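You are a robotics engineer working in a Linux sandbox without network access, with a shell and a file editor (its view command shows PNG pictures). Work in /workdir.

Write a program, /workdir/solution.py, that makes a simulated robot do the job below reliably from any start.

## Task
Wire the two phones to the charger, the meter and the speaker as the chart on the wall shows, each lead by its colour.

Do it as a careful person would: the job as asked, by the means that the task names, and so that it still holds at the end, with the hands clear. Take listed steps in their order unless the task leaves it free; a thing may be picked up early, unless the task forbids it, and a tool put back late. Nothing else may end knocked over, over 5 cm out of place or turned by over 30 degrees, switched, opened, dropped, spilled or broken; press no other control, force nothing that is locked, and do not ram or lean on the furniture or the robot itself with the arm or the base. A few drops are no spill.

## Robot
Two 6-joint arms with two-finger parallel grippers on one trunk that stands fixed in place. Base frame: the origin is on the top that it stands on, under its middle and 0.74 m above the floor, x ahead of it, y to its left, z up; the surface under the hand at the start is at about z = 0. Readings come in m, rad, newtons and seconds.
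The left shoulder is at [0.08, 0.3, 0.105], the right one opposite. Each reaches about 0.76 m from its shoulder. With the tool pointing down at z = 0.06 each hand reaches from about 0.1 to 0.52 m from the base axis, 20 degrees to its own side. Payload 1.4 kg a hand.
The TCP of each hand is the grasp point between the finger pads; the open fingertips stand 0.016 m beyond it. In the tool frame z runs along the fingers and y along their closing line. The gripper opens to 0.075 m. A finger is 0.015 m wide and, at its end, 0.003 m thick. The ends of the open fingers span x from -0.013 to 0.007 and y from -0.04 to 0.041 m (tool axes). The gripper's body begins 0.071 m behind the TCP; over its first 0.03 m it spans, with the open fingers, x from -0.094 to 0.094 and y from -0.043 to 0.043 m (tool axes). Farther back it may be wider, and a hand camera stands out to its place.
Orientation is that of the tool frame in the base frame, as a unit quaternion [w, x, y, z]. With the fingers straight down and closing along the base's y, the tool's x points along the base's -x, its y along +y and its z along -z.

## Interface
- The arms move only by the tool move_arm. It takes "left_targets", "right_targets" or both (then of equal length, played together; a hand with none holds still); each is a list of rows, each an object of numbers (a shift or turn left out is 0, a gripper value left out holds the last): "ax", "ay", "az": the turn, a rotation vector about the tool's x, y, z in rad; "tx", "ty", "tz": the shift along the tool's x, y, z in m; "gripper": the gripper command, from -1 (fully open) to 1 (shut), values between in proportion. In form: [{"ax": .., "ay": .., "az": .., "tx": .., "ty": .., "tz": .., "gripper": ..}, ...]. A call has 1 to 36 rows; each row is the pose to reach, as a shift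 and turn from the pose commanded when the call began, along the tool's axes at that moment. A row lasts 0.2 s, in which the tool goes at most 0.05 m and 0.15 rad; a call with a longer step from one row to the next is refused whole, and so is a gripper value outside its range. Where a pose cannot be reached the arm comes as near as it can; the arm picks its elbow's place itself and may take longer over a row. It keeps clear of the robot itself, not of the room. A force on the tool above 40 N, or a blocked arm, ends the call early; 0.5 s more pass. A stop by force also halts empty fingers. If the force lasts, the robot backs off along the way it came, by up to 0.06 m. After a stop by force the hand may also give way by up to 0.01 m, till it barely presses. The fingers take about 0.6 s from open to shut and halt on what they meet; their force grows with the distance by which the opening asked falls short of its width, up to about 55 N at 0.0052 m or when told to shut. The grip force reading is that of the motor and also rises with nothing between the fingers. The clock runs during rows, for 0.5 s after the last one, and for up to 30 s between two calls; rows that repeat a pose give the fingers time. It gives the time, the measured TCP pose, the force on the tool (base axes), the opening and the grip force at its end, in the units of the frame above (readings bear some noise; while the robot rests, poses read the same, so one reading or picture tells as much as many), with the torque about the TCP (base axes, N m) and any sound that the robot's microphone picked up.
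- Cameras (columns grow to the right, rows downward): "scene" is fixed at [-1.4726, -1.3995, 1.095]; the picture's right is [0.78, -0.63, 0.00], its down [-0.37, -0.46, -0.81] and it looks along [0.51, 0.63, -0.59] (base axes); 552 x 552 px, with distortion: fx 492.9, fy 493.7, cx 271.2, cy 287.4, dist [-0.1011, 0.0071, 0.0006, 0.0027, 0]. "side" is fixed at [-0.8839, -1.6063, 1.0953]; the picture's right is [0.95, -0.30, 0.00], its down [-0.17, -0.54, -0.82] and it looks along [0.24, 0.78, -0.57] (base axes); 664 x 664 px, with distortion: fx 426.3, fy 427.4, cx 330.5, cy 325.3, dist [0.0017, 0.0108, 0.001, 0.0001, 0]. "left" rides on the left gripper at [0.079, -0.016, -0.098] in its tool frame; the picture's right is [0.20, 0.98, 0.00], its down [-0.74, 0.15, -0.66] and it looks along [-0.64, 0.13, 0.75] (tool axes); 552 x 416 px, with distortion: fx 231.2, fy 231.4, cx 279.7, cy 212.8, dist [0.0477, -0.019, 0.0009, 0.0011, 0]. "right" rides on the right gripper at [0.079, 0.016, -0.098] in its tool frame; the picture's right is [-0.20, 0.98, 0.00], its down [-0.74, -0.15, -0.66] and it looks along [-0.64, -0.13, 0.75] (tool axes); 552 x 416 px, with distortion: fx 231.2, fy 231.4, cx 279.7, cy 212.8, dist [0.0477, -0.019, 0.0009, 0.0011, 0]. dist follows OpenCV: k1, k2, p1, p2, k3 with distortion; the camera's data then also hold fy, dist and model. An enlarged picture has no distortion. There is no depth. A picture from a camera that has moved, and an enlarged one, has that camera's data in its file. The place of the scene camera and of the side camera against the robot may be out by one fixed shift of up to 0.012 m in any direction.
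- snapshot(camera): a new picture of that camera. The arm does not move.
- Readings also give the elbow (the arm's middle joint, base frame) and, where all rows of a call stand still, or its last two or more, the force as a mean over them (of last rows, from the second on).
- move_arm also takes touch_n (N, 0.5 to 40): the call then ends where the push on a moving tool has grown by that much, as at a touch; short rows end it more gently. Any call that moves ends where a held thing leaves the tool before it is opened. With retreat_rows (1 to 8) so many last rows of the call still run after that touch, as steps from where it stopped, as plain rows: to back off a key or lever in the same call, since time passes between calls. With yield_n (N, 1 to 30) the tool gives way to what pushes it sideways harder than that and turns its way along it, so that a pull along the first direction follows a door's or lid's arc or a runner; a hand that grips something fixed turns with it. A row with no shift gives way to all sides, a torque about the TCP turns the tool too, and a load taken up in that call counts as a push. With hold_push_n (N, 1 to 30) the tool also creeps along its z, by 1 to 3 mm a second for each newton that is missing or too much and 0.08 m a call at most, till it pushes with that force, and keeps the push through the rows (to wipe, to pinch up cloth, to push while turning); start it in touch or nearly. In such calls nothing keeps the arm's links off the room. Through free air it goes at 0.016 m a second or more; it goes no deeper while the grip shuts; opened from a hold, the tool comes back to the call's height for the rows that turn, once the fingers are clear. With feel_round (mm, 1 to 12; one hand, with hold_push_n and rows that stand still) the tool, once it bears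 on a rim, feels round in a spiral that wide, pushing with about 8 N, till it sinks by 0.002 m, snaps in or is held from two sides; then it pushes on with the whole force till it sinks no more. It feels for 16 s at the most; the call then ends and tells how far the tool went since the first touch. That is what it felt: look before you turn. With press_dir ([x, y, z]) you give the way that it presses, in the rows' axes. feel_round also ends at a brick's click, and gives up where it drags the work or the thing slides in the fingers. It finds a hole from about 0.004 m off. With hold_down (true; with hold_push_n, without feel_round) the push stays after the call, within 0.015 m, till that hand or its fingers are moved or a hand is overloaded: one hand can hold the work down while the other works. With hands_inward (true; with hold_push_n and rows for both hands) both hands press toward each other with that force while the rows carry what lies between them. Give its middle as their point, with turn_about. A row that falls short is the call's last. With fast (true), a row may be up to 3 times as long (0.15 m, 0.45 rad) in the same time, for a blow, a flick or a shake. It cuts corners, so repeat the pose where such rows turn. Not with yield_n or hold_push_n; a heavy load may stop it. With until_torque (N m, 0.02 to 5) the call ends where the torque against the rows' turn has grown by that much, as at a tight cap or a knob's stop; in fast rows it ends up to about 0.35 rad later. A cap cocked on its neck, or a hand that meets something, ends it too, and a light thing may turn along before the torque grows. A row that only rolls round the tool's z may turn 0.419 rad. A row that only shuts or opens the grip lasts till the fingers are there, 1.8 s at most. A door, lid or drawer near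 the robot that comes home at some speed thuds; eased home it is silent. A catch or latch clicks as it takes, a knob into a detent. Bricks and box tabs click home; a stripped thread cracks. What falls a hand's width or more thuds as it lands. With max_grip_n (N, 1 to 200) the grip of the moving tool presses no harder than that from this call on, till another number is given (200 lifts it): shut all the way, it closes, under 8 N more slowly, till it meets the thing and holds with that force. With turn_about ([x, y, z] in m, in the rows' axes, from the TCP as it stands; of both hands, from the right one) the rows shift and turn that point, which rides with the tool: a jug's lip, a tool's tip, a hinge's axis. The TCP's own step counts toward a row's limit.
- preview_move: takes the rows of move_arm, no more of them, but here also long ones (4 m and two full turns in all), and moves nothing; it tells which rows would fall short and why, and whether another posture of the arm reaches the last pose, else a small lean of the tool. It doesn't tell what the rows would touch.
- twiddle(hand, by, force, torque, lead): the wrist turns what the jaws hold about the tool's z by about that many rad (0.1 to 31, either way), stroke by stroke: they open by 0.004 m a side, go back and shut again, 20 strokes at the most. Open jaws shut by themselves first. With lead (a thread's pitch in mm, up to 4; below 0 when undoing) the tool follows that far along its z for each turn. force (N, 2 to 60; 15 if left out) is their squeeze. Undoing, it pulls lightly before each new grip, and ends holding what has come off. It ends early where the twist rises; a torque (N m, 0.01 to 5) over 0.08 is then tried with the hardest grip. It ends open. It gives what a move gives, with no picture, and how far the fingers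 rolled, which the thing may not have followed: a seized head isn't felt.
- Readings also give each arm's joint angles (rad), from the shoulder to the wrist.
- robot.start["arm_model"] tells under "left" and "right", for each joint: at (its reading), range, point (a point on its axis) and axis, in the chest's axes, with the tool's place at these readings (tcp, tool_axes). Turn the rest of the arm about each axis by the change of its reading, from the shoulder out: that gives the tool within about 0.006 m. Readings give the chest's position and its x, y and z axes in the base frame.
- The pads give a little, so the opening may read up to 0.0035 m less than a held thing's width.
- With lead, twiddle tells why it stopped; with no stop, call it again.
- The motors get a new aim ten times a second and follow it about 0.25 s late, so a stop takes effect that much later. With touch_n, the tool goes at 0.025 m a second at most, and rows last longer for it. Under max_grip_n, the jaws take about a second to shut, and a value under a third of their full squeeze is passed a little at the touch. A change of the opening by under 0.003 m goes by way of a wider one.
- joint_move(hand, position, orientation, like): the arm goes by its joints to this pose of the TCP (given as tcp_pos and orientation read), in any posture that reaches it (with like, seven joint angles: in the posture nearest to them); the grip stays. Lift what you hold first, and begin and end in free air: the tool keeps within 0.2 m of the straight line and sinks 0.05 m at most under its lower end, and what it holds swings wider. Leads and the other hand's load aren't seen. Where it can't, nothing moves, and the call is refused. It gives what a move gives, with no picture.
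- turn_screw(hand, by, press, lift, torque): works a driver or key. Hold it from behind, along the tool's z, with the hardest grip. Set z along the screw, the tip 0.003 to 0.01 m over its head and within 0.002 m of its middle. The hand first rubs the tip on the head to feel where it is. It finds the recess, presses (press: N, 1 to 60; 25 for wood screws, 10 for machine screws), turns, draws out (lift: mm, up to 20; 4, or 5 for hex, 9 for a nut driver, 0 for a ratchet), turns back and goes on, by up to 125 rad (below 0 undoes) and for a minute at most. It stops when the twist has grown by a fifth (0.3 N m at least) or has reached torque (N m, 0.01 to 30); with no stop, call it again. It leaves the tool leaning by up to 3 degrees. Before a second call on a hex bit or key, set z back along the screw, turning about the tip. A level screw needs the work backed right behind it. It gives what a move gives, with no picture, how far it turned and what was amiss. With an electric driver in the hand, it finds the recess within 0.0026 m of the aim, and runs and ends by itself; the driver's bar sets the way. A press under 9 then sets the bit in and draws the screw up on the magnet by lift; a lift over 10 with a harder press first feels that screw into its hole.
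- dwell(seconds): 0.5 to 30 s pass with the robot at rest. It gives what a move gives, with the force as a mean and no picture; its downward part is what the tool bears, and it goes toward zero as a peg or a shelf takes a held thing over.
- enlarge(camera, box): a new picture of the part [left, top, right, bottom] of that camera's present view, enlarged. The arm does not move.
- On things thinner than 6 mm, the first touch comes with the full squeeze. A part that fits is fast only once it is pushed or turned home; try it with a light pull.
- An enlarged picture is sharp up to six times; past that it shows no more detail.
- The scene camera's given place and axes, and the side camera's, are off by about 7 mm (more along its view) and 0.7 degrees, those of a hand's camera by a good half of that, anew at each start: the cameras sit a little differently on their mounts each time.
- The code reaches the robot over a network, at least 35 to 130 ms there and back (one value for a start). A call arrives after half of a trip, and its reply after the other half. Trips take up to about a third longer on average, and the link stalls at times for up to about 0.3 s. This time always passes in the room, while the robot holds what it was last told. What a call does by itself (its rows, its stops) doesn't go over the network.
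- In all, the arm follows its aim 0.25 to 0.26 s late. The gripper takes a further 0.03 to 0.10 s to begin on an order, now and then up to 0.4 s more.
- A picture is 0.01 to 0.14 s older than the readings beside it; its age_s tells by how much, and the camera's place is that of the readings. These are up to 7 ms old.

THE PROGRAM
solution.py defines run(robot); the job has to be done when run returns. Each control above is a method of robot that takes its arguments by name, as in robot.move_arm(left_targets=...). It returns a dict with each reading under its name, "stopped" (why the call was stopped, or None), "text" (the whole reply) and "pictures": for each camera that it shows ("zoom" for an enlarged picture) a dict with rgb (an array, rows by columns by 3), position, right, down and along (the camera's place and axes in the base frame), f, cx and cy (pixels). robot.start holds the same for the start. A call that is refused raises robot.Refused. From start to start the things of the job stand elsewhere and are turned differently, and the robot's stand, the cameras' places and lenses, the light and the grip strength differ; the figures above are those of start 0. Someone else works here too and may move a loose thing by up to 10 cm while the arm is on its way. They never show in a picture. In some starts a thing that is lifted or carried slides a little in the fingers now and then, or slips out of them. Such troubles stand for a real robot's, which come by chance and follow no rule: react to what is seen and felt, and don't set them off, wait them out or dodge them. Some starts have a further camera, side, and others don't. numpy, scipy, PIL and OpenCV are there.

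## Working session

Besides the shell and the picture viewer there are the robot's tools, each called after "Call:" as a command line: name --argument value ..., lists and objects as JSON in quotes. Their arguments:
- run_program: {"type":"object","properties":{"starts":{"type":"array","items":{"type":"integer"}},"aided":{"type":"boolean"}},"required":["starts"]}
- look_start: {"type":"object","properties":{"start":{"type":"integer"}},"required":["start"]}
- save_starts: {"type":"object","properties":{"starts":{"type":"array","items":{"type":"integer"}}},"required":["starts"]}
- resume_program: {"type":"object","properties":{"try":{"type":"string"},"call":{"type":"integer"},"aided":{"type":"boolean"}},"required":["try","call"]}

Start 0 reads:
clock: 0.0
left_tcp_pos: [0.3957, 0.2969, 0.1062]
left_orientation: [-0.014, 0.0, 1.0, -0.002]
left_ft_force: [0.8, 1.0, -1.0]
left_ft_torque: [-0.04, 0.0, 0.01]
left_width: 0.0748
left_gripper_force: 0.1
left_joint angles: [0.007, 0.449, 0.0, 1.354, 1.367, 1.567, 0.007]
left_elbow: [0.1932, 0.2967, 0.3461]
right_tcp_pos: [0.3981, -0.2969, 0.1187]
right_orientation: [-0.015, -0.001, 1.0, 0.003]
right_ft_force: [0.3, -0.7, -0.9]
right_ft_torque: [0.02, 0.01, -0.05]
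right_width: 0.0749
right_gripper_force: 0.1
right_joint angles: [0.005, 0.461, 0.0, 1.285, 1.424, 1.566, 0.005]
right_elbow: [0.1986, -0.3027, 0.3415]
chest position: [-0.0001, 0.0, 0.1051]
chest axes: [[1.0, 0.0, 0.0], [0.0, 1.0, 0.0], [0.0, 0.0, 1.0]]
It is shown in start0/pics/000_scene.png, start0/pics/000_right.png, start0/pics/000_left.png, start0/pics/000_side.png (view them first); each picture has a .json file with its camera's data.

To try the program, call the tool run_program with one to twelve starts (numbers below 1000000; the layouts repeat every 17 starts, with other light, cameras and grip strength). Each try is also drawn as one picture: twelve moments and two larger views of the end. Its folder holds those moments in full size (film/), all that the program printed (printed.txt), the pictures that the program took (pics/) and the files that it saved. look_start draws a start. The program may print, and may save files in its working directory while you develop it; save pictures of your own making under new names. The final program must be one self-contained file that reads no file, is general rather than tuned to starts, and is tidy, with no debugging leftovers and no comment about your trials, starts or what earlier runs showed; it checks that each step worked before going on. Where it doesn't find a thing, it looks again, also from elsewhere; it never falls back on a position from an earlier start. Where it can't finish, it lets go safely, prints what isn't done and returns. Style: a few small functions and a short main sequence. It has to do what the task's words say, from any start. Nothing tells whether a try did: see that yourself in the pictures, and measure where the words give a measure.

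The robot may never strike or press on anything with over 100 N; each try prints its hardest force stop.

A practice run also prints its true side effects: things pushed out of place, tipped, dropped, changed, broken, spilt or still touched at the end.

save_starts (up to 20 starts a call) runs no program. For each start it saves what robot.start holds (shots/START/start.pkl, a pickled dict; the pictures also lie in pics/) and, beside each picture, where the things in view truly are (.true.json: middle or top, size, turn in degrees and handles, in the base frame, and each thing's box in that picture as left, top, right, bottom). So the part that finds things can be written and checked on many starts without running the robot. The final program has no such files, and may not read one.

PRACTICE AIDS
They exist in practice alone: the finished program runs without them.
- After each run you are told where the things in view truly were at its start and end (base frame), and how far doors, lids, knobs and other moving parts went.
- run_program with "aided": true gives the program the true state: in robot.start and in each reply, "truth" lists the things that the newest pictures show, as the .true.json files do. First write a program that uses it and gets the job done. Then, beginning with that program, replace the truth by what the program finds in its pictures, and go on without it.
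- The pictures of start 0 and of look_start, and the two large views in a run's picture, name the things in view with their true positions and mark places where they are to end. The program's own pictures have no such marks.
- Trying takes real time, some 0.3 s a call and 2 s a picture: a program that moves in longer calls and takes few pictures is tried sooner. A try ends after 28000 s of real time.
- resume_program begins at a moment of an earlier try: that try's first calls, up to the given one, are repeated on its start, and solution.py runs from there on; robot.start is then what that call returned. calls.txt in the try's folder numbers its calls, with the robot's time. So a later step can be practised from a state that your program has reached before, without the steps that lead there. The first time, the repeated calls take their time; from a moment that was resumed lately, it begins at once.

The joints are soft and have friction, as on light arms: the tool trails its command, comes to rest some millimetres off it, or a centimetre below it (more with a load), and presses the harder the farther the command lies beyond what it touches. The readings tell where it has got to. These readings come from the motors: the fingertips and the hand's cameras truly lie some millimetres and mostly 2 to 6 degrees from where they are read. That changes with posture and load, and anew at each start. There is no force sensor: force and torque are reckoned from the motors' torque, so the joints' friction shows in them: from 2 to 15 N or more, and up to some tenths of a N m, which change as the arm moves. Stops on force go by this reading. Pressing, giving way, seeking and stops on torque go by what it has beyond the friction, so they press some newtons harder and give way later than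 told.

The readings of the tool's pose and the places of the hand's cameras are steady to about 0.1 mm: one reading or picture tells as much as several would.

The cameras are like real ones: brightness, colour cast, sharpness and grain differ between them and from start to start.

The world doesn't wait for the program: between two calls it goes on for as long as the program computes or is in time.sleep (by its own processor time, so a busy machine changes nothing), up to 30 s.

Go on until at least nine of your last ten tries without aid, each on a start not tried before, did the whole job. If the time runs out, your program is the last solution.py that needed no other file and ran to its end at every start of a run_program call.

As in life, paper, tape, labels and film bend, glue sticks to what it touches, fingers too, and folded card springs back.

```bash
cd /workdir; ls -laR . | head -50; cat start0/pics/*.json | head -150
```

```text
.:
total 16
drwxr-xr-x  4 agent agent 4096 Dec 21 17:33 .
drwxr-xr-x 22 root  root  4096 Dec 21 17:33 ..
drwxr-xr-x  2 agent agent 4096 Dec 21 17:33 pics
drwxr-xr-x  3 agent agent 4096 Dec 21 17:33 start0

./pics:
total 8
drwxr-xr-x 2 agent agent 4096 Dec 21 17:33 .
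drwxr-xr-x 4 agent agent 4096 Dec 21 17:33 ..

./start0:
total 12
drwxr-xr-x 3 agent agent 4096 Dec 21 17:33 .
drwxr-xr-x 4 agent agent 4096 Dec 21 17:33 ..
drwxr-xr-x 2 agent agent 4096 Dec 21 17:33 pics

./start0/pics:
total 1616
drwxr-xr-x 2 agent agent   4096 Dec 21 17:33 .
drwxr-xr-x 3 agent agent   4096 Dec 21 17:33 ..
-rw-r--r-- 1 agent agent    274 Jan  1  1970 000_left.json
-rw-r--r-- 1 agent agent 246456 Jan  1  1970 000_left.png
-rw-r--r-- 1 agent agent    274 Jan  1  1970 000_right.json
-rw-r--r-- 1 agent agent 293950 Jan  1  1970 000_right.png
-rw-r--r-- 1 agent agent    277 Jan  1  1970 000_scene.json
-rw-r--r-- 1 agent agent 453909 Jan  1  1970 000_scene.png
-rw-r--r-- 1 agent agent    275 Jan  1  1970 000_side.json
-rw-r--r-- 1 agent agent 627027 Jan  1  1970 000_side.png
{"position": [0.3204, 0.2805, 0.2065], "right": [-0.2024, 0.9793, 0.0028], "down": [0.757, 0.1546, 0.6348], "along": [0.6213, 0.1307, -0.7726], "f": 231.2, "cx": 279.7, "cy": 212.8, "fy": 231.4, "dist": [0.0477, -0.019, 0.0009, 0.0011, 0], "model": "radial", "age_s": 0.044}{"position": [0.323, -0.2813, 0.2192], "right": [0.202, 0.9794, -0.0017], "down": [0.7582, -0.1553, 0.6333], "along": [0.62, -0.1292, -0.7739], "f": 231.2, "cx": 279.7, "cy": 212.8, "fy": 231.4, "dist": [0.0477, -0.019, 0.0009, 0.0011, 0], "model": "radial", "age_s": 0.046}{"position": [-1.4726, -1.3995, 1.095], "right": [0.7777, -0.6286, 0.0], "down": [-0.3685, -0.4559, -0.8101], "along": [0.5093, 0.6301, -0.5862], "f": 492.9, "cx": 271.2, "cy": 287.4, "fy": 493.7, "dist": [-0.1011, 0.0071, 0.0006, 0.0027, 0], "model": "radial", "age_s": 0.045}{"position": [-0.8839, -1.6063, 1.0953], "right": [0.9548, -0.2971, 0.0], "down": [-0.1695, -0.5448, -0.8213], "along": [0.244, 0.7842, -0.5706], "f": 426.3, "cx": 330.5, "cy":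 325.3, "fy": 427.4, "dist": [0.0017, 0.0108, 0.001, 0.0001, 0], "model": "radial", "age_s": 0.047}
```

View /workdir/start0/pics/000_scene.png

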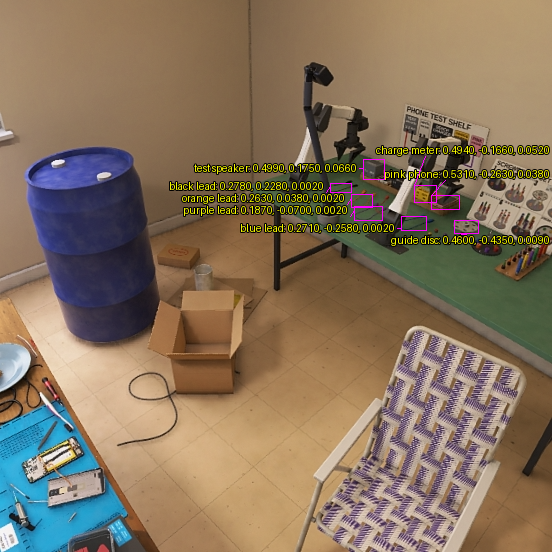

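View /workdir/start0/pics/000_right.png

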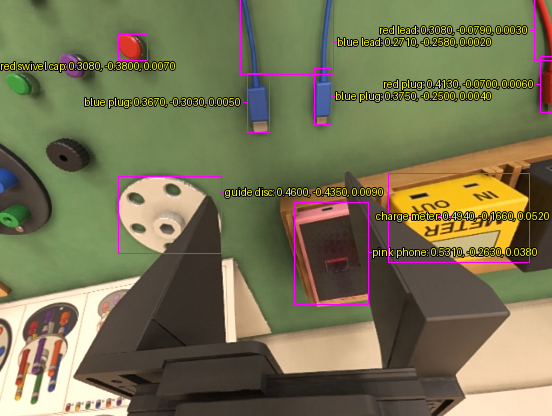

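View /workdir/start0/pics/000_left.png

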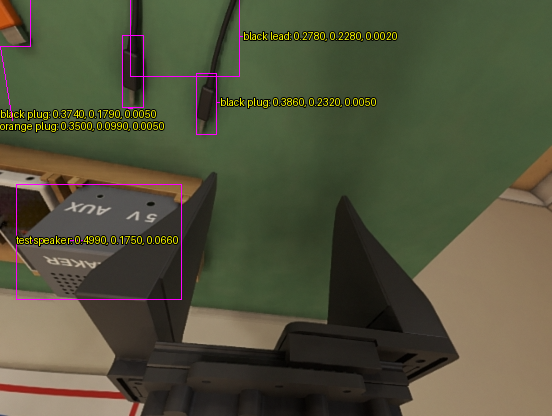

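View /workdir/start0/pics/000_side.png

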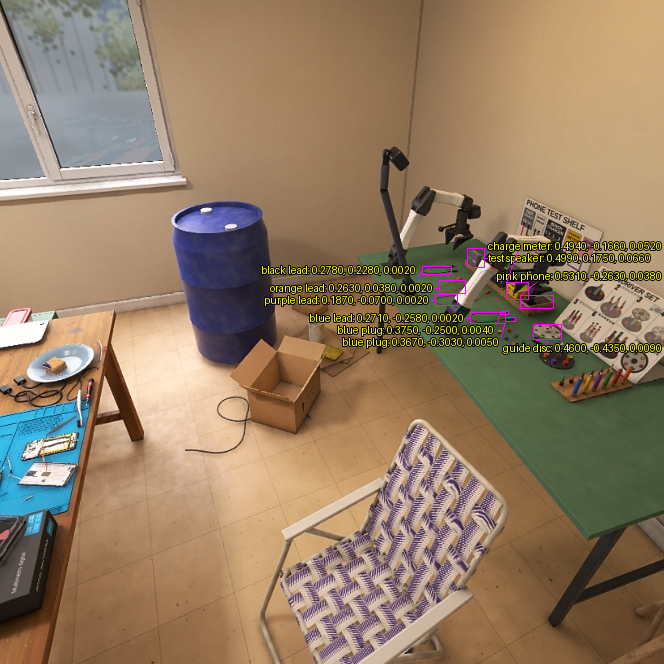

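Call:
save_starts --starts '[0,1,2,3,4,5,6,7,8,9,10,11,12,13,14,15,16]'

```text
shots/0: start.pkl, pics/000_scene.true.json, pics/000_right.true.json, pics/000_left.true.json, pics/000_side.true.json
shots/1: start.pkl, pics/000_scene.true.json, pics/000_right.true.json, pics/000_left.true.json, pics/000_side.true.json
shots/2: start.pkl, pics/000_scene.true.json, pics/000_right.true.json, pics/000_left.true.json, pics/000_side.true.json
shots/3: start.pkl, pics/000_scene.true.json, pics/000_right.true.json, pics/000_left.true.json, pics/000_side.true.json
shots/4: start.pkl, pics/000_scene.true.json, pics/000_right.true.json, pics/000_left.true.json, pics/000_side.true.json
shots/5: start.pkl, pics/000_scene.true.json, pics/000_right.true.json, pics/000_left.true.json, pics/000_side.true.json
shots/6: start.pkl, pics/000_scene.true.json, pics/000_right.true.json, pics/000_left.true.json, pics/000_side.true.json
shots/7: start.pkl, pics/000_scene.true.json, pics/000_right.true.json, pics/000_left.true.json, pics/000_side.true.json
shots/8: start.pkl, pics/000_scene.true.json, pics/000_right.true.json, pics/000_left.true.json, pics/000_side.true.json
shots/9: start.pkl, pics/000_scene.true.json, pics/000_right.true.json, pics/000_left.true.json, pics/000_side.true.json
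shots/10: start.pkl, pics/000_scene.true.json, pics/000_right.true.json, pics/000_left.true.json, pics/000_side.true.json
shots/11: start.pkl, pics/000_scene.true.json, pics/000_right.true.json, pics/000_left.true.json, pics/000_side.true.json
shots/12: start.pkl, pics/000_scene.true.json, pics/000_right.true.json, pics/000_left.true.json, pics/000_side.true.json
shots/13: start.pkl, pics/000_scene.true.json, pics/000_right.true.json, pics/000_left.true.json, pics/000_side.true.json
shots/14: start.pkl, pics/000_scene.true.json, pics/000_right.true.json, pics/000_left.true.json, pics/000_side.true.json
shots/15: start.pkl, pics/000_scene.true.json, pics/000_right.true.json, pics/000_left.true.json, pics/000_side.true.json
shots/16: start.pkl, pics/000_scene.true.json, pics/000_right.true.json, pics/000_left.true.json, pics/000_side.true.json
```

```bash
cd /workdir; nproc; free -g; python3 -V; pip list 2>/dev/null | head -80; which gcc g++
```

```text
2
               total        used        free      shared  buff/cache   available
Mem:               3           0           3           0           0           3
Swap:              0           0           0
Python 3.13.15which: no gcc in (/usr/local/sbin:/usr/local/bin:/usr/sbin:/usr/bin:/sbin:/bin)
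which: no g++ in (/usr/local/sbin:/usr/local/bin:/usr/sbin:/usr/bin:/sbin:/bin)
```

```bash
cd /workdir; ls shots/0 shots/0/pics; for f in shots/0/pics/*.true.json; do echo $f; cat $f; echo; done; python3 -c "
import pickle
d=pickle.load(open('shots/0/start.pkl','rb'))
for k,v in d.items():
    if k!='pictures': print(k, v)
for k,v in d['pictures'].items():
    print(k, {a:(b.shape if a=='rgb' else b) for a,b in v.items()})
"; python3 -c "
import numpy, scipy, PIL, cv2; print(numpy.__version__, scipy.__version__, PIL.__version__, cv2.__version__)"; python3 -c "
import pkgutil; print([m.name for m in pkgutil.iter_modules() if 'site-packages' in str(m.module_finder)])"
```

```text
shots/0:
pics
start.pkl

shots/0/pics:
000_left.json
000_left.png
000_left.true.json
000_right.json
000_right.png
000_right.true.json
000_scene.json
000_scene.png
000_scene.true.json
000_side.json
000_side.png
000_side.true.json
shots/0/pics/000_left.true.json
{"time_s": 0.0, "things": [{"name": "black lead", "centre": [0.278, 0.228, 0.002], "corners": [[0.211, 0.227, 0.002], [0.352, 0.184, 0.005], [0.364, 0.237, 0.005], [0.22, 0.26, 0.002]], "top_z": 0.005, "box": [130, -6, 239, 76]}, {"name": "black plug", "centre": [0.386, 0.232, 0.005], "size": [0.01, 0.01, 0.049], "yaw": -102.0, "tilt": 90, "foot_top_z": [0.0, 0.01], "box": [196, 73, 216, 134]}, {"name": "black plug", "centre": [0.374, 0.179, 0.005], "size": [0.01, 0.01, 0.049], "yaw": -102.0, "tilt": 90, "foot_top_z": [0.0, 0.01], "box": [122, 35, 143, 107]}, {"name": "orange lead", "centre": [0.263, 0.038, 0.002], "corners": [[0.2, 0.041, 0.002], [0.221, -0.006, 0.002], [0.349, 0.041, 0.004], [0.331, 0.092, 0.005]], "top_z": 0.005}, {"name": "orange plug", "centre": [0.35, 0.099, 0.005], "size": [0.016, 0.009, 0.044], "yaw": -70.0, "tilt":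 90, "foot_top_z": [0.0, 0.009], "box": [-6, -3, 30, 46]}, {"name": "red lead", "centre": [0.308, -0.079, 0.003], "corners": [[0.245, -0.078, 0.005], [0.258, -0.121, 0.003], [0.394, -0.076, 0.006], [0.377, -0.025, 0.006]], "top_z": 0.006}, {"name": "red plug", "centre": [0.413, -0.07, 0.006], "size": [0.011, 0.011, 0.045], "yaw": -72.0, "tilt": 90, "foot_top_z": [0.0, 0.011]}, {"name": "purple lead", "centre": [0.187, -0.07, 0.002], "corners": [[0.128, -0.049, 0.002], [0.132, -0.097, 0.002], [0.271, -0.092, 0.004], [0.268, -0.038, 0.005]], "top_z": 0.005}, {"name": "blue lead", "centre": [0.271, -0.258, 0.002], "corners": [[0.211, -0.271, 0.002], [0.347, -0.299, 0.005], [0.357, -0.246, 0.004], [0.223, -0.222, 0.002]], "top_z": 0.005}, {"name": "blue plug", "centre": [0.375, -0.25, 0.004], "size": [0.013, 0.008, 0.042], "yaw": -101.0, "tilt": 90, "foot_top_z": [0.0, 0.008]}, {"name": "blue plug", "centre": [0.367, -0.303, 0.005], "size": [0.016, 0.009, 0.044], "yaw": -101.0, "tilt": 90, "foot_top_z": [0.0, 0.009]}, {"name": "pink phone", "centre": [0.531, -0.263, 0.038], "size": [0.066, 0.135, 0.015], "yaw": -90.0, "tilt": 0, "foot_top_z": [0.03, 0.045]}, {"name": "test speaker", "centre": [0.499, 0.175, 0.066], "size": [0.084, 0.07, 0.072], "yaw": -90.0, "tilt": 0, "foot_top_z": [0.03, 0.102], "box": [16, 184, 181, 299]}, {"name": "red swivel cap", "centre": [0.308, -0.38, 0.007], "size": [0.015, 0.015, 0.013], "yaw": -90.0, "tilt": 0, "foot_top_z": [0.0, 0.013]}, {"name": "charge meter", "centre": [0.494, -0.166, 0.052], "size": [0.084, 0.06, 0.044], "yaw": -90.0, "tilt": 0, "foot_top_z": [0.03, 0.074]}, {"name": "guide disc", "centre": [0.46, -0.435, 0.009], "size": [0.11, 0.11, 0.018], "yaw": -90.0, "tilt": 0, "foot_top_z": [0.0, 0.018]}]}
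shots/0/pics/000_right.true.json
{"time_s": 0.0, "things": [{"name": "black lead", "centre": [0.278, 0.228, 0.002], "corners": [[0.211, 0.227, 0.002], [0.352, 0.184, 0.005], [0.364, 0.237, 0.005], [0.22, 0.26, 0.002]], "top_z": 0.005}, {"name": "black plug", "centre": [0.386, 0.232, 0.005], "size": [0.01, 0.01, 0.049], "yaw": -102.0, "tilt": 90, "foot_top_z": [0.0, 0.01]}, {"name": "black plug", "centre": [0.374, 0.179, 0.005], "size": [0.01, 0.01, 0.049], "yaw": -102.0, "tilt": 90, "foot_top_z": [0.0, 0.01]}, {"name": "orange lead", "centre": [0.263, 0.038, 0.002], "corners": [[0.2, 0.041, 0.002], [0.221, -0.006, 0.002], [0.349, 0.041, 0.004], [0.331, 0.092, 0.005]], "top_z": 0.005}, {"name": "orange plug", "centre": [0.35, 0.099, 0.005], "size": [0.016, 0.009, 0.044], "yaw": -70.0, "tilt": 90, "foot_top_z": [0.0, 0.009]}, {"name": "red lead", "centre": [0.308, -0.079, 0.003], "corners": [[0.245, -0.078, 0.005], [0.258, -0.121, 0.003], [0.394, -0.076, 0.006], [0.377, -0.025, 0.006]], "top_z": 0.006, "box": [534, -4, 557, 60]}, {"name": "red plug", "centre": [0.413, -0.07, 0.006], "size": [0.011, 0.011, 0.045], "yaw": -72.0, "tilt": 90, "foot_top_z": [0.0, 0.011], "box": [540, 56, 568, 112]}, {"name": "purple lead", "centre": [0.187, -0.07, 0.002], "corners": [[0.128, -0.049, 0.002], [0.132, -0.097, 0.002], [0.271, -0.092, 0.004], [0.268, -0.038, 0.005]], "top_z": 0.005}, {"name": "blue lead", "centre": [0.271, -0.258, 0.002], "corners": [[0.211, -0.271, 0.002], [0.347, -0.299, 0.005], [0.357, -0.246, 0.004], [0.223, -0.222, 0.002]], "top_z": 0.005, "box": [240, -6, 333, 74]}, {"name": "blue plug", "centre": [0.375, -0.25, 0.004], "size": [0.013, 0.008, 0.042], "yaw": -101.0, "tilt": 90, "foot_top_z": [0.0, 0.008], "box": [314, 68, 331, 124]}, {"name": "blue plug", "centre":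 [0.367, -0.303, 0.005], "size": [0.016, 0.009, 0.044], "yaw": -101.0, "tilt": 90, "foot_top_z": [0.0, 0.009], "box": [247, 73, 269, 132]}, {"name": "pink phone", "centre": [0.531, -0.263, 0.038], "size": [0.066, 0.135, 0.015], "yaw": -90.0, "tilt": 0, "foot_top_z": [0.03, 0.045], "box": [294, 202, 368, 304]}, {"name": "test speaker", "centre": [0.499, 0.175, 0.066], "size": [0.084, 0.07, 0.072], "yaw": -90.0, "tilt": 0, "foot_top_z": [0.03, 0.102]}, {"name": "red swivel cap", "centre": [0.308, -0.38, 0.007], "size": [0.015, 0.015, 0.013], "yaw": -90.0, "tilt": 0, "foot_top_z": [0.0, 0.013], "box": [118, 34, 147, 60]}, {"name": "charge meter", "centre": [0.494, -0.166, 0.052], "size": [0.084, 0.06, 0.044], "yaw": -90.0, "tilt": 0, "foot_top_z": [0.03, 0.074], "box": [388, 173, 529, 262]}, {"name": "guide disc", "centre": [0.46, -0.435, 0.009], "size": [0.11, 0.11, 0.018], "yaw": -90.0, "tilt": 0, "foot_top_z": [0.0, 0.018], "box": [118, 176, 221, 253]}]}
shots/0/pics/000_scene.true.json
{"time_s": 0.0, "things": [{"name": "black lead", "centre": [0.278, 0.228, 0.002], "corners": [[0.211, 0.227, 0.002], [0.352, 0.184, 0.005], [0.364, 0.237, 0.005], [0.22, 0.26, 0.002]], "top_z": 0.005, "box": [330, 183, 351, 192]}, {"name": "black plug", "centre": [0.386, 0.232, 0.005], "size": [0.01, 0.01, 0.049], "yaw": -102.0, "tilt": 90, "foot_top_z": [0.0, 0.01]}, {"name": "black plug", "centre": [0.374, 0.179, 0.005], "size": [0.01, 0.01, 0.049], "yaw": -102.0, "tilt": 90, "foot_top_z": [0.0, 0.01]}, {"name": "orange lead", "centre": [0.263, 0.038, 0.002], "corners": [[0.2, 0.041, 0.002], [0.221, -0.006, 0.002], [0.349, 0.041, 0.004], [0.331, 0.092, 0.005]], "top_z": 0.005, "box": [351, 194, 372, 207]}, {"name": "orange plug", "centre": [0.35, 0.099, 0.005], "size": [0.016, 0.009, 0.044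], "yaw": -70.0, "tilt": 90, "foot_top_z": [0.0, 0.009]}, {"name": "red lead", "centre": [0.308, -0.079, 0.003], "corners": [[0.245, -0.078, 0.005], [0.258, -0.121, 0.003], [0.394, -0.076, 0.006], [0.377, -0.025, 0.006]], "top_z": 0.006}, {"name": "red plug", "centre": [0.413, -0.07, 0.006], "size": [0.011, 0.011, 0.045], "yaw": -72.0, "tilt": 90, "foot_top_z": [0.0, 0.011]}, {"name": "purple lead", "centre": [0.187, -0.07, 0.002], "corners": [[0.128, -0.049, 0.002], [0.132, -0.097, 0.002], [0.271, -0.092, 0.004], [0.268, -0.038, 0.005]], "top_z": 0.005, "box": [354, 206, 382, 220]}, {"name": "blue lead", "centre": [0.271, -0.258, 0.002], "corners": [[0.211, -0.271, 0.002], [0.347, -0.299, 0.005], [0.357, -0.246, 0.004], [0.223, -0.222, 0.002]], "top_z": 0.005, "box": [401, 216, 426, 230]}, {"name": "blue plug", "centre": [0.375, -0.25, 0.004], "size": [0.013, 0.008, 0.042], "yaw": -101.0, "tilt": 90, "foot_top_z": [0.0, 0.008]}, {"name": "blue plug", "centre": [0.367, -0.303, 0.005], "size": [0.016, 0.009, 0.044], "yaw": -101.0, "tilt": 90, "foot_top_z": [0.0, 0.009]}, {"name": "pink phone", "centre": [0.531, -0.263, 0.038], "size": [0.066, 0.135, 0.015], "yaw": -90.0, "tilt": 0, "foot_top_z": [0.03, 0.045], "box": [431, 195, 459, 209]}, {"name": "test speaker", "centre": [0.499, 0.175, 0.066], "size": [0.084, 0.07, 0.072], "yaw": -90.0, "tilt": 0, "foot_top_z": [0.03, 0.102], "box": [363, 159, 384, 179]}, {"name": "red swivel cap", "centre": [0.308, -0.38, 0.007], "size": [0.015, 0.015, 0.013], "yaw": -90.0, "tilt": 0, "foot_top_z": [0.0, 0.013]}, {"name": "charge meter", "centre": [0.494, -0.166, 0.052], "size": [0.084, 0.06, 0.044], "yaw": -90.0, "tilt": 0, "foot_top_z": [0.03, 0.074], "box": [414, 185, 436, 202]}, {"name": "guide disc", "centre": [0.46, -0.435, 0.009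], "size": [0.11, 0.11, 0.018], "yaw": -90.0, "tilt": 0, "foot_top_z": [0.0, 0.018], "box": [454, 220, 478, 233]}]}
shots/0/pics/000_side.true.json
{"time_s": 0.0, "things": [{"name": "black lead", "centre": [0.278, 0.228, 0.002], "corners": [[0.211, 0.227, 0.002], [0.352, 0.184, 0.005], [0.364, 0.237, 0.005], [0.22, 0.26, 0.002]], "top_z": 0.005, "box": [422, 266, 451, 274]}, {"name": "black plug", "centre": [0.386, 0.232, 0.005], "size": [0.01, 0.01, 0.049], "yaw": -102.0, "tilt": 90, "foot_top_z": [0.0, 0.01]}, {"name": "black plug", "centre": [0.374, 0.179, 0.005], "size": [0.01, 0.01, 0.049], "yaw": -102.0, "tilt": 90, "foot_top_z": [0.0, 0.01]}, {"name": "orange lead", "centre": [0.263, 0.038, 0.002], "corners": [[0.2, 0.041, 0.002], [0.221, -0.006, 0.002], [0.349, 0.041, 0.004], [0.331, 0.092, 0.005]], "top_z": 0.005, "box": [439, 280, 465, 293]}, {"name": "orange plug", "centre": [0.35, 0.099, 0.005], "size": [0.016, 0.009, 0.044], "yaw": -70.0, "tilt": 90, "foot_top_z": [0.0, 0.009]}, {"name": "red lead", "centre": [0.308, -0.079, 0.003], "corners": [[0.245, -0.078, 0.005], [0.258, -0.121, 0.003], [0.394, -0.076, 0.006], [0.377, -0.025, 0.006]], "top_z": 0.006}, {"name": "red plug", "centre": [0.413, -0.07, 0.006], "size": [0.011, 0.011, 0.045], "yaw": -72.0, "tilt": 90, "foot_top_z": [0.0, 0.011]}, {"name": "purple lead", "centre": [0.187, -0.07, 0.002], "corners": [[0.128, -0.049, 0.002], [0.132, -0.097, 0.002], [0.271, -0.092, 0.004], [0.268, -0.038, 0.005]], "top_z": 0.005, "box": [435, 294, 457, 305]}, {"name": "blue lead", "centre": [0.271, -0.258, 0.002], "corners": [[0.211, -0.271, 0.002], [0.347, -0.299, 0.005], [0.357, -0.246, 0.004], [0.223, -0.222, 0.002]], "top_z": 0.005, "box": [470, 312, 505, 323]}, {"name": "blue plug", "centre": [0.375, -0.25, 0.004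], "size": [0.013, 0.008, 0.042], "yaw": -101.0, "tilt": 90, "foot_top_z": [0.0, 0.008], "box": [500, 311, 508, 314]}, {"name": "blue plug", "centre": [0.367, -0.303, 0.005], "size": [0.016, 0.009, 0.044], "yaw": -101.0, "tilt": 90, "foot_top_z": [0.0, 0.009], "box": [505, 317, 515, 321]}, {"name": "pink phone", "centre": [0.531, -0.263, 0.038], "size": [0.066, 0.135, 0.015], "yaw": -90.0, "tilt": 0, "foot_top_z": [0.03, 0.045], "box": [520, 295, 553, 308]}, {"name": "test speaker", "centre": [0.499, 0.175, 0.066], "size": [0.084, 0.07, 0.072], "yaw": -90.0, "tilt": 0, "foot_top_z": [0.03, 0.102], "box": [467, 248, 484, 267]}, {"name": "red swivel cap", "centre": [0.308, -0.38, 0.007], "size": [0.015, 0.015, 0.013], "yaw": -90.0, "tilt": 0, "foot_top_z": [0.0, 0.013]}, {"name": "charge meter", "centre": [0.494, -0.166, 0.052], "size": [0.084, 0.06, 0.044], "yaw": -90.0, "tilt": 0, "foot_top_z": [0.03, 0.074], "box": [506, 282, 528, 299]}, {"name": "guide disc", "centre": [0.46, -0.435, 0.009], "size": [0.11, 0.11, 0.018], "yaw": -90.0, "tilt": 0, "foot_top_z": [0.0, 0.018], "box": [533, 324, 561, 339]}]}
stopped None
text clock: 0.0
left_tcp_pos: [0.3957, 0.2969, 0.1062]
left_orientation: [-0.014, 0.0, 1.0, -0.002]
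left_ft_force: [0.8, 1.0, -1.0]
left_ft_torque: [-0.04, 0.0, 0.01]
left_width: 0.0748
left_gripper_force: 0.1
left_joint angles: [0.007, 0.449, 0.0, 1.354, 1.367, 1.567, 0.007]
left_elbow: [0.1932, 0.2967, 0.3461]
right_tcp_pos: [0.3981, -0.2969, 0.1187]
right_orientation: [-0.015, -0.001, 1.0, 0.003]
right_ft_force: [0.3, -0.7, -0.9]
right_ft_torque: [0.02, 0.01, -0.05]
right_width: 0.0749
right_gripper_force: 0.1
right_joint angles: [0.005, 0.461, 0.0, 1.285, 1.424, 1.566, 0.005]
right_elbow: [0.1986, -0.3027, 0.3415]
chest position: [-0.0001, 0.0, 0.1051]
chest axes: [[1.0, 0.0, 0.0], [0.0, 1.0, 0.0], [0.0, 0.0, 1.0]]
clock 0.0
left_tcp_pos [0.3957, 0.2969, 0.1062]
left_orientation [-0.014, 0.0, 1.0, -0.002]
left_ft_force [0.8, 1.0, -1.0]
left_ft_torque [-0.04, 0.0, 0.01]
left_width 0.0748
left_gripper_force 0.1
left_joint angles [0.007, 0.449, 0.0, 1.354, 1.367, 1.567, 0.007]
left_elbow [0.1932, 0.2967, 0.3461]
right_tcp_pos [0.3981, -0.2969, 0.1187]
right_orientation [-0.015, -0.001, 1.0, 0.003]
right_ft_force [0.3, -0.7, -0.9]
right_ft_torque [0.02, 0.01, -0.05]
right_width 0.0749
right_gripper_force 0.1
right_joint angles [0.005, 0.461, 0.0, 1.285, 1.424, 1.566, 0.005]
right_elbow [0.1986, -0.3027, 0.3415]
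chest position [-0.0001, 0.0, 0.1051]
chest axes [[1.0, 0.0, 0.0], [0.0, 1.0, 0.0], [0.0, 0.0, 1.0]]
arm_model {'left': {'at': [0.00663, 0.44768, 0.0, 1.35507, 1.36677, 1.56765, 0.00663], 'range': [[-2.58309, 3.01942], [-1.53589, 2.05949], [0.0, 0.0], [0.03491, 3.05433], [-1.53589, 1.53589], [0.03491, 3.10669], [-2.05949, 2.05949]], 'point': [[0.06, 0.3, -0.0409], [0.08, 0.2998, 0.0], [0.08, 0.2998, 0.0], [0.1943, 0.2991, 0.238], [0.4465, 0.2974, 0.2401], [0.4839, 0.2972, 0.165], [0.4435, 0.2974, 0.1308]], 'axis': [[0.0, 0.0, -1.0], [0.0066, 1.0, 0.0], [0.0, 0.0, 0.0], [0.0066, 1.0, 0.0], [0.0066, 1.0, 0.0], [0.9996, -0.0066, -0.028], [0.028, 0.003, 0.9996]], 'slides': [False, False, False, False, False, False, False], 'tcp': [0.3958, 0.297, 0.0011], 'tool_axes': [[-0.9996, -0.0001, 0.028], [-0.0001, 1.0, -0.003], [-0.028, -0.003, -0.9996]]}, 'right': {'at': [0.00611, 0.46147, 0.0, 1.28509, 1.42489, 1.56608, 0.00471], 'range': [[-2.58309, 3.01942], [-1.53589, 2.05949], [0.0, 0.0], [0.03491, 3.05433], [-1.53589, 1.53589], [0.03491, 3.10669], [-2.05949, 2.05949]], 'point': [[0.06, -0.3, -0.0409], [0.08, -0.2999, 0.0], [0.08, -0.2999, 0.0], [0.1976, -0.2991, 0.2364], [0.4493, -0.2976, 0.2526], [0.4866, -0.2974, 0.1775], [0.446, -0.2975, 0.1434]], 'axis': [[0.0, 0.0, 1.0], [-0.0061, 1.0, 0.0], [0.0, 0.0, 0.0], [-0.0061, 1.0, 0.0], [-0.0061, 1.0, 0.0], [-0.9995, -0.0061, 0.0299], [-0.0299, 0.0044, -0.9995]], 'slides': [False, False, False, False, False, False, False], 'tcp': [0.3981, -0.297, 0.0137], 'tool_axes': [[-0.9996, -0.0013, 0.0299], [-0.0012, 1.0, 0.0045], [-0.0299, 0.0044, -0.9995]]}}
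scene {'position': array([-1.4726, -1.3995,  1.095 ]), 'right': array([ 0.7777, -0.6286,  0.    ]), 'down': array([-0.3685, -0.4559, -0.8101]), 'along': array([ 0.5093,  0.6301, -0.5862]), 'f': 492.9, 'cx': 271.2, 'cy': 287.4, 'fy': 493.7, 'dist': array([-0.1011,  0.0071,  0.0006,  0.0027,  0.    ]), 'model': 'radial', 'age_s': 0.045, 'rgb': (552, 552, 3)}
right {'position': array([ 0.323 , -0.2813,  0.2192]), 'right': array([ 0.202 ,  0.9794, -0.0017]), 'down': array([ 0.7582, -0.1553,  0.6333]), 'along': array([ 0.62  , -0.1292, -0.7739]), 'f': 231.2, 'cx': 279.7, 'cy': 212.8, 'fy': 231.4, 'dist': array([ 0.0477, -0.019 ,  0.0009,  0.0011,  0.    ]), 'model': 'radial', 'age_s': 0.046, 'rgb': (416, 552, 3)}
left {'position': array([0.3204, 0.2805, 0.2065]), 'right': array([-0.2024,  0.9793,  0.0028]), 'down': array([0.757 , 0.1546, 0.6348]), 'along': array([ 0.6213,  0.1307, -0.7726]), 'f': 231.2, 'cx': 279.7, 'cy': 212.8, 'fy': 231.4, 'dist': array([ 0.0477, -0.019 ,  0.0009,  0.0011,  0.    ]), 'model': 'radial', 'age_s': 0.044, 'rgb': (416, 552, 3)}
side {'position': array([-0.8839, -1.6063,  1.0953]), 'right': array([ 0.9548, -0.2971,  0.    ]), 'down': array([-0.1695, -0.5448, -0.8213]), 'along': array([ 0.244 ,  0.7842, -0.5706]), 'f': 426.3, 'cx': 330.5, 'cy': 325.3, 'fy': 427.4, 'dist': array([0.0017, 0.0108, 0.001 , 0.0001, 0.    ]), 'model': 'radial', 'age_s': 0.047, 'rgb': (664, 664, 3)}
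2.3.5 1.16.1 12.3.0 4.12.0
['OpenGL', 'PIL', 'absl', 'etils', 'fsspec', 'glfw', 'importlib_resources', 'mujoco', 'numpy', 'scipy', 'typing_extensions', 'zipp']
```

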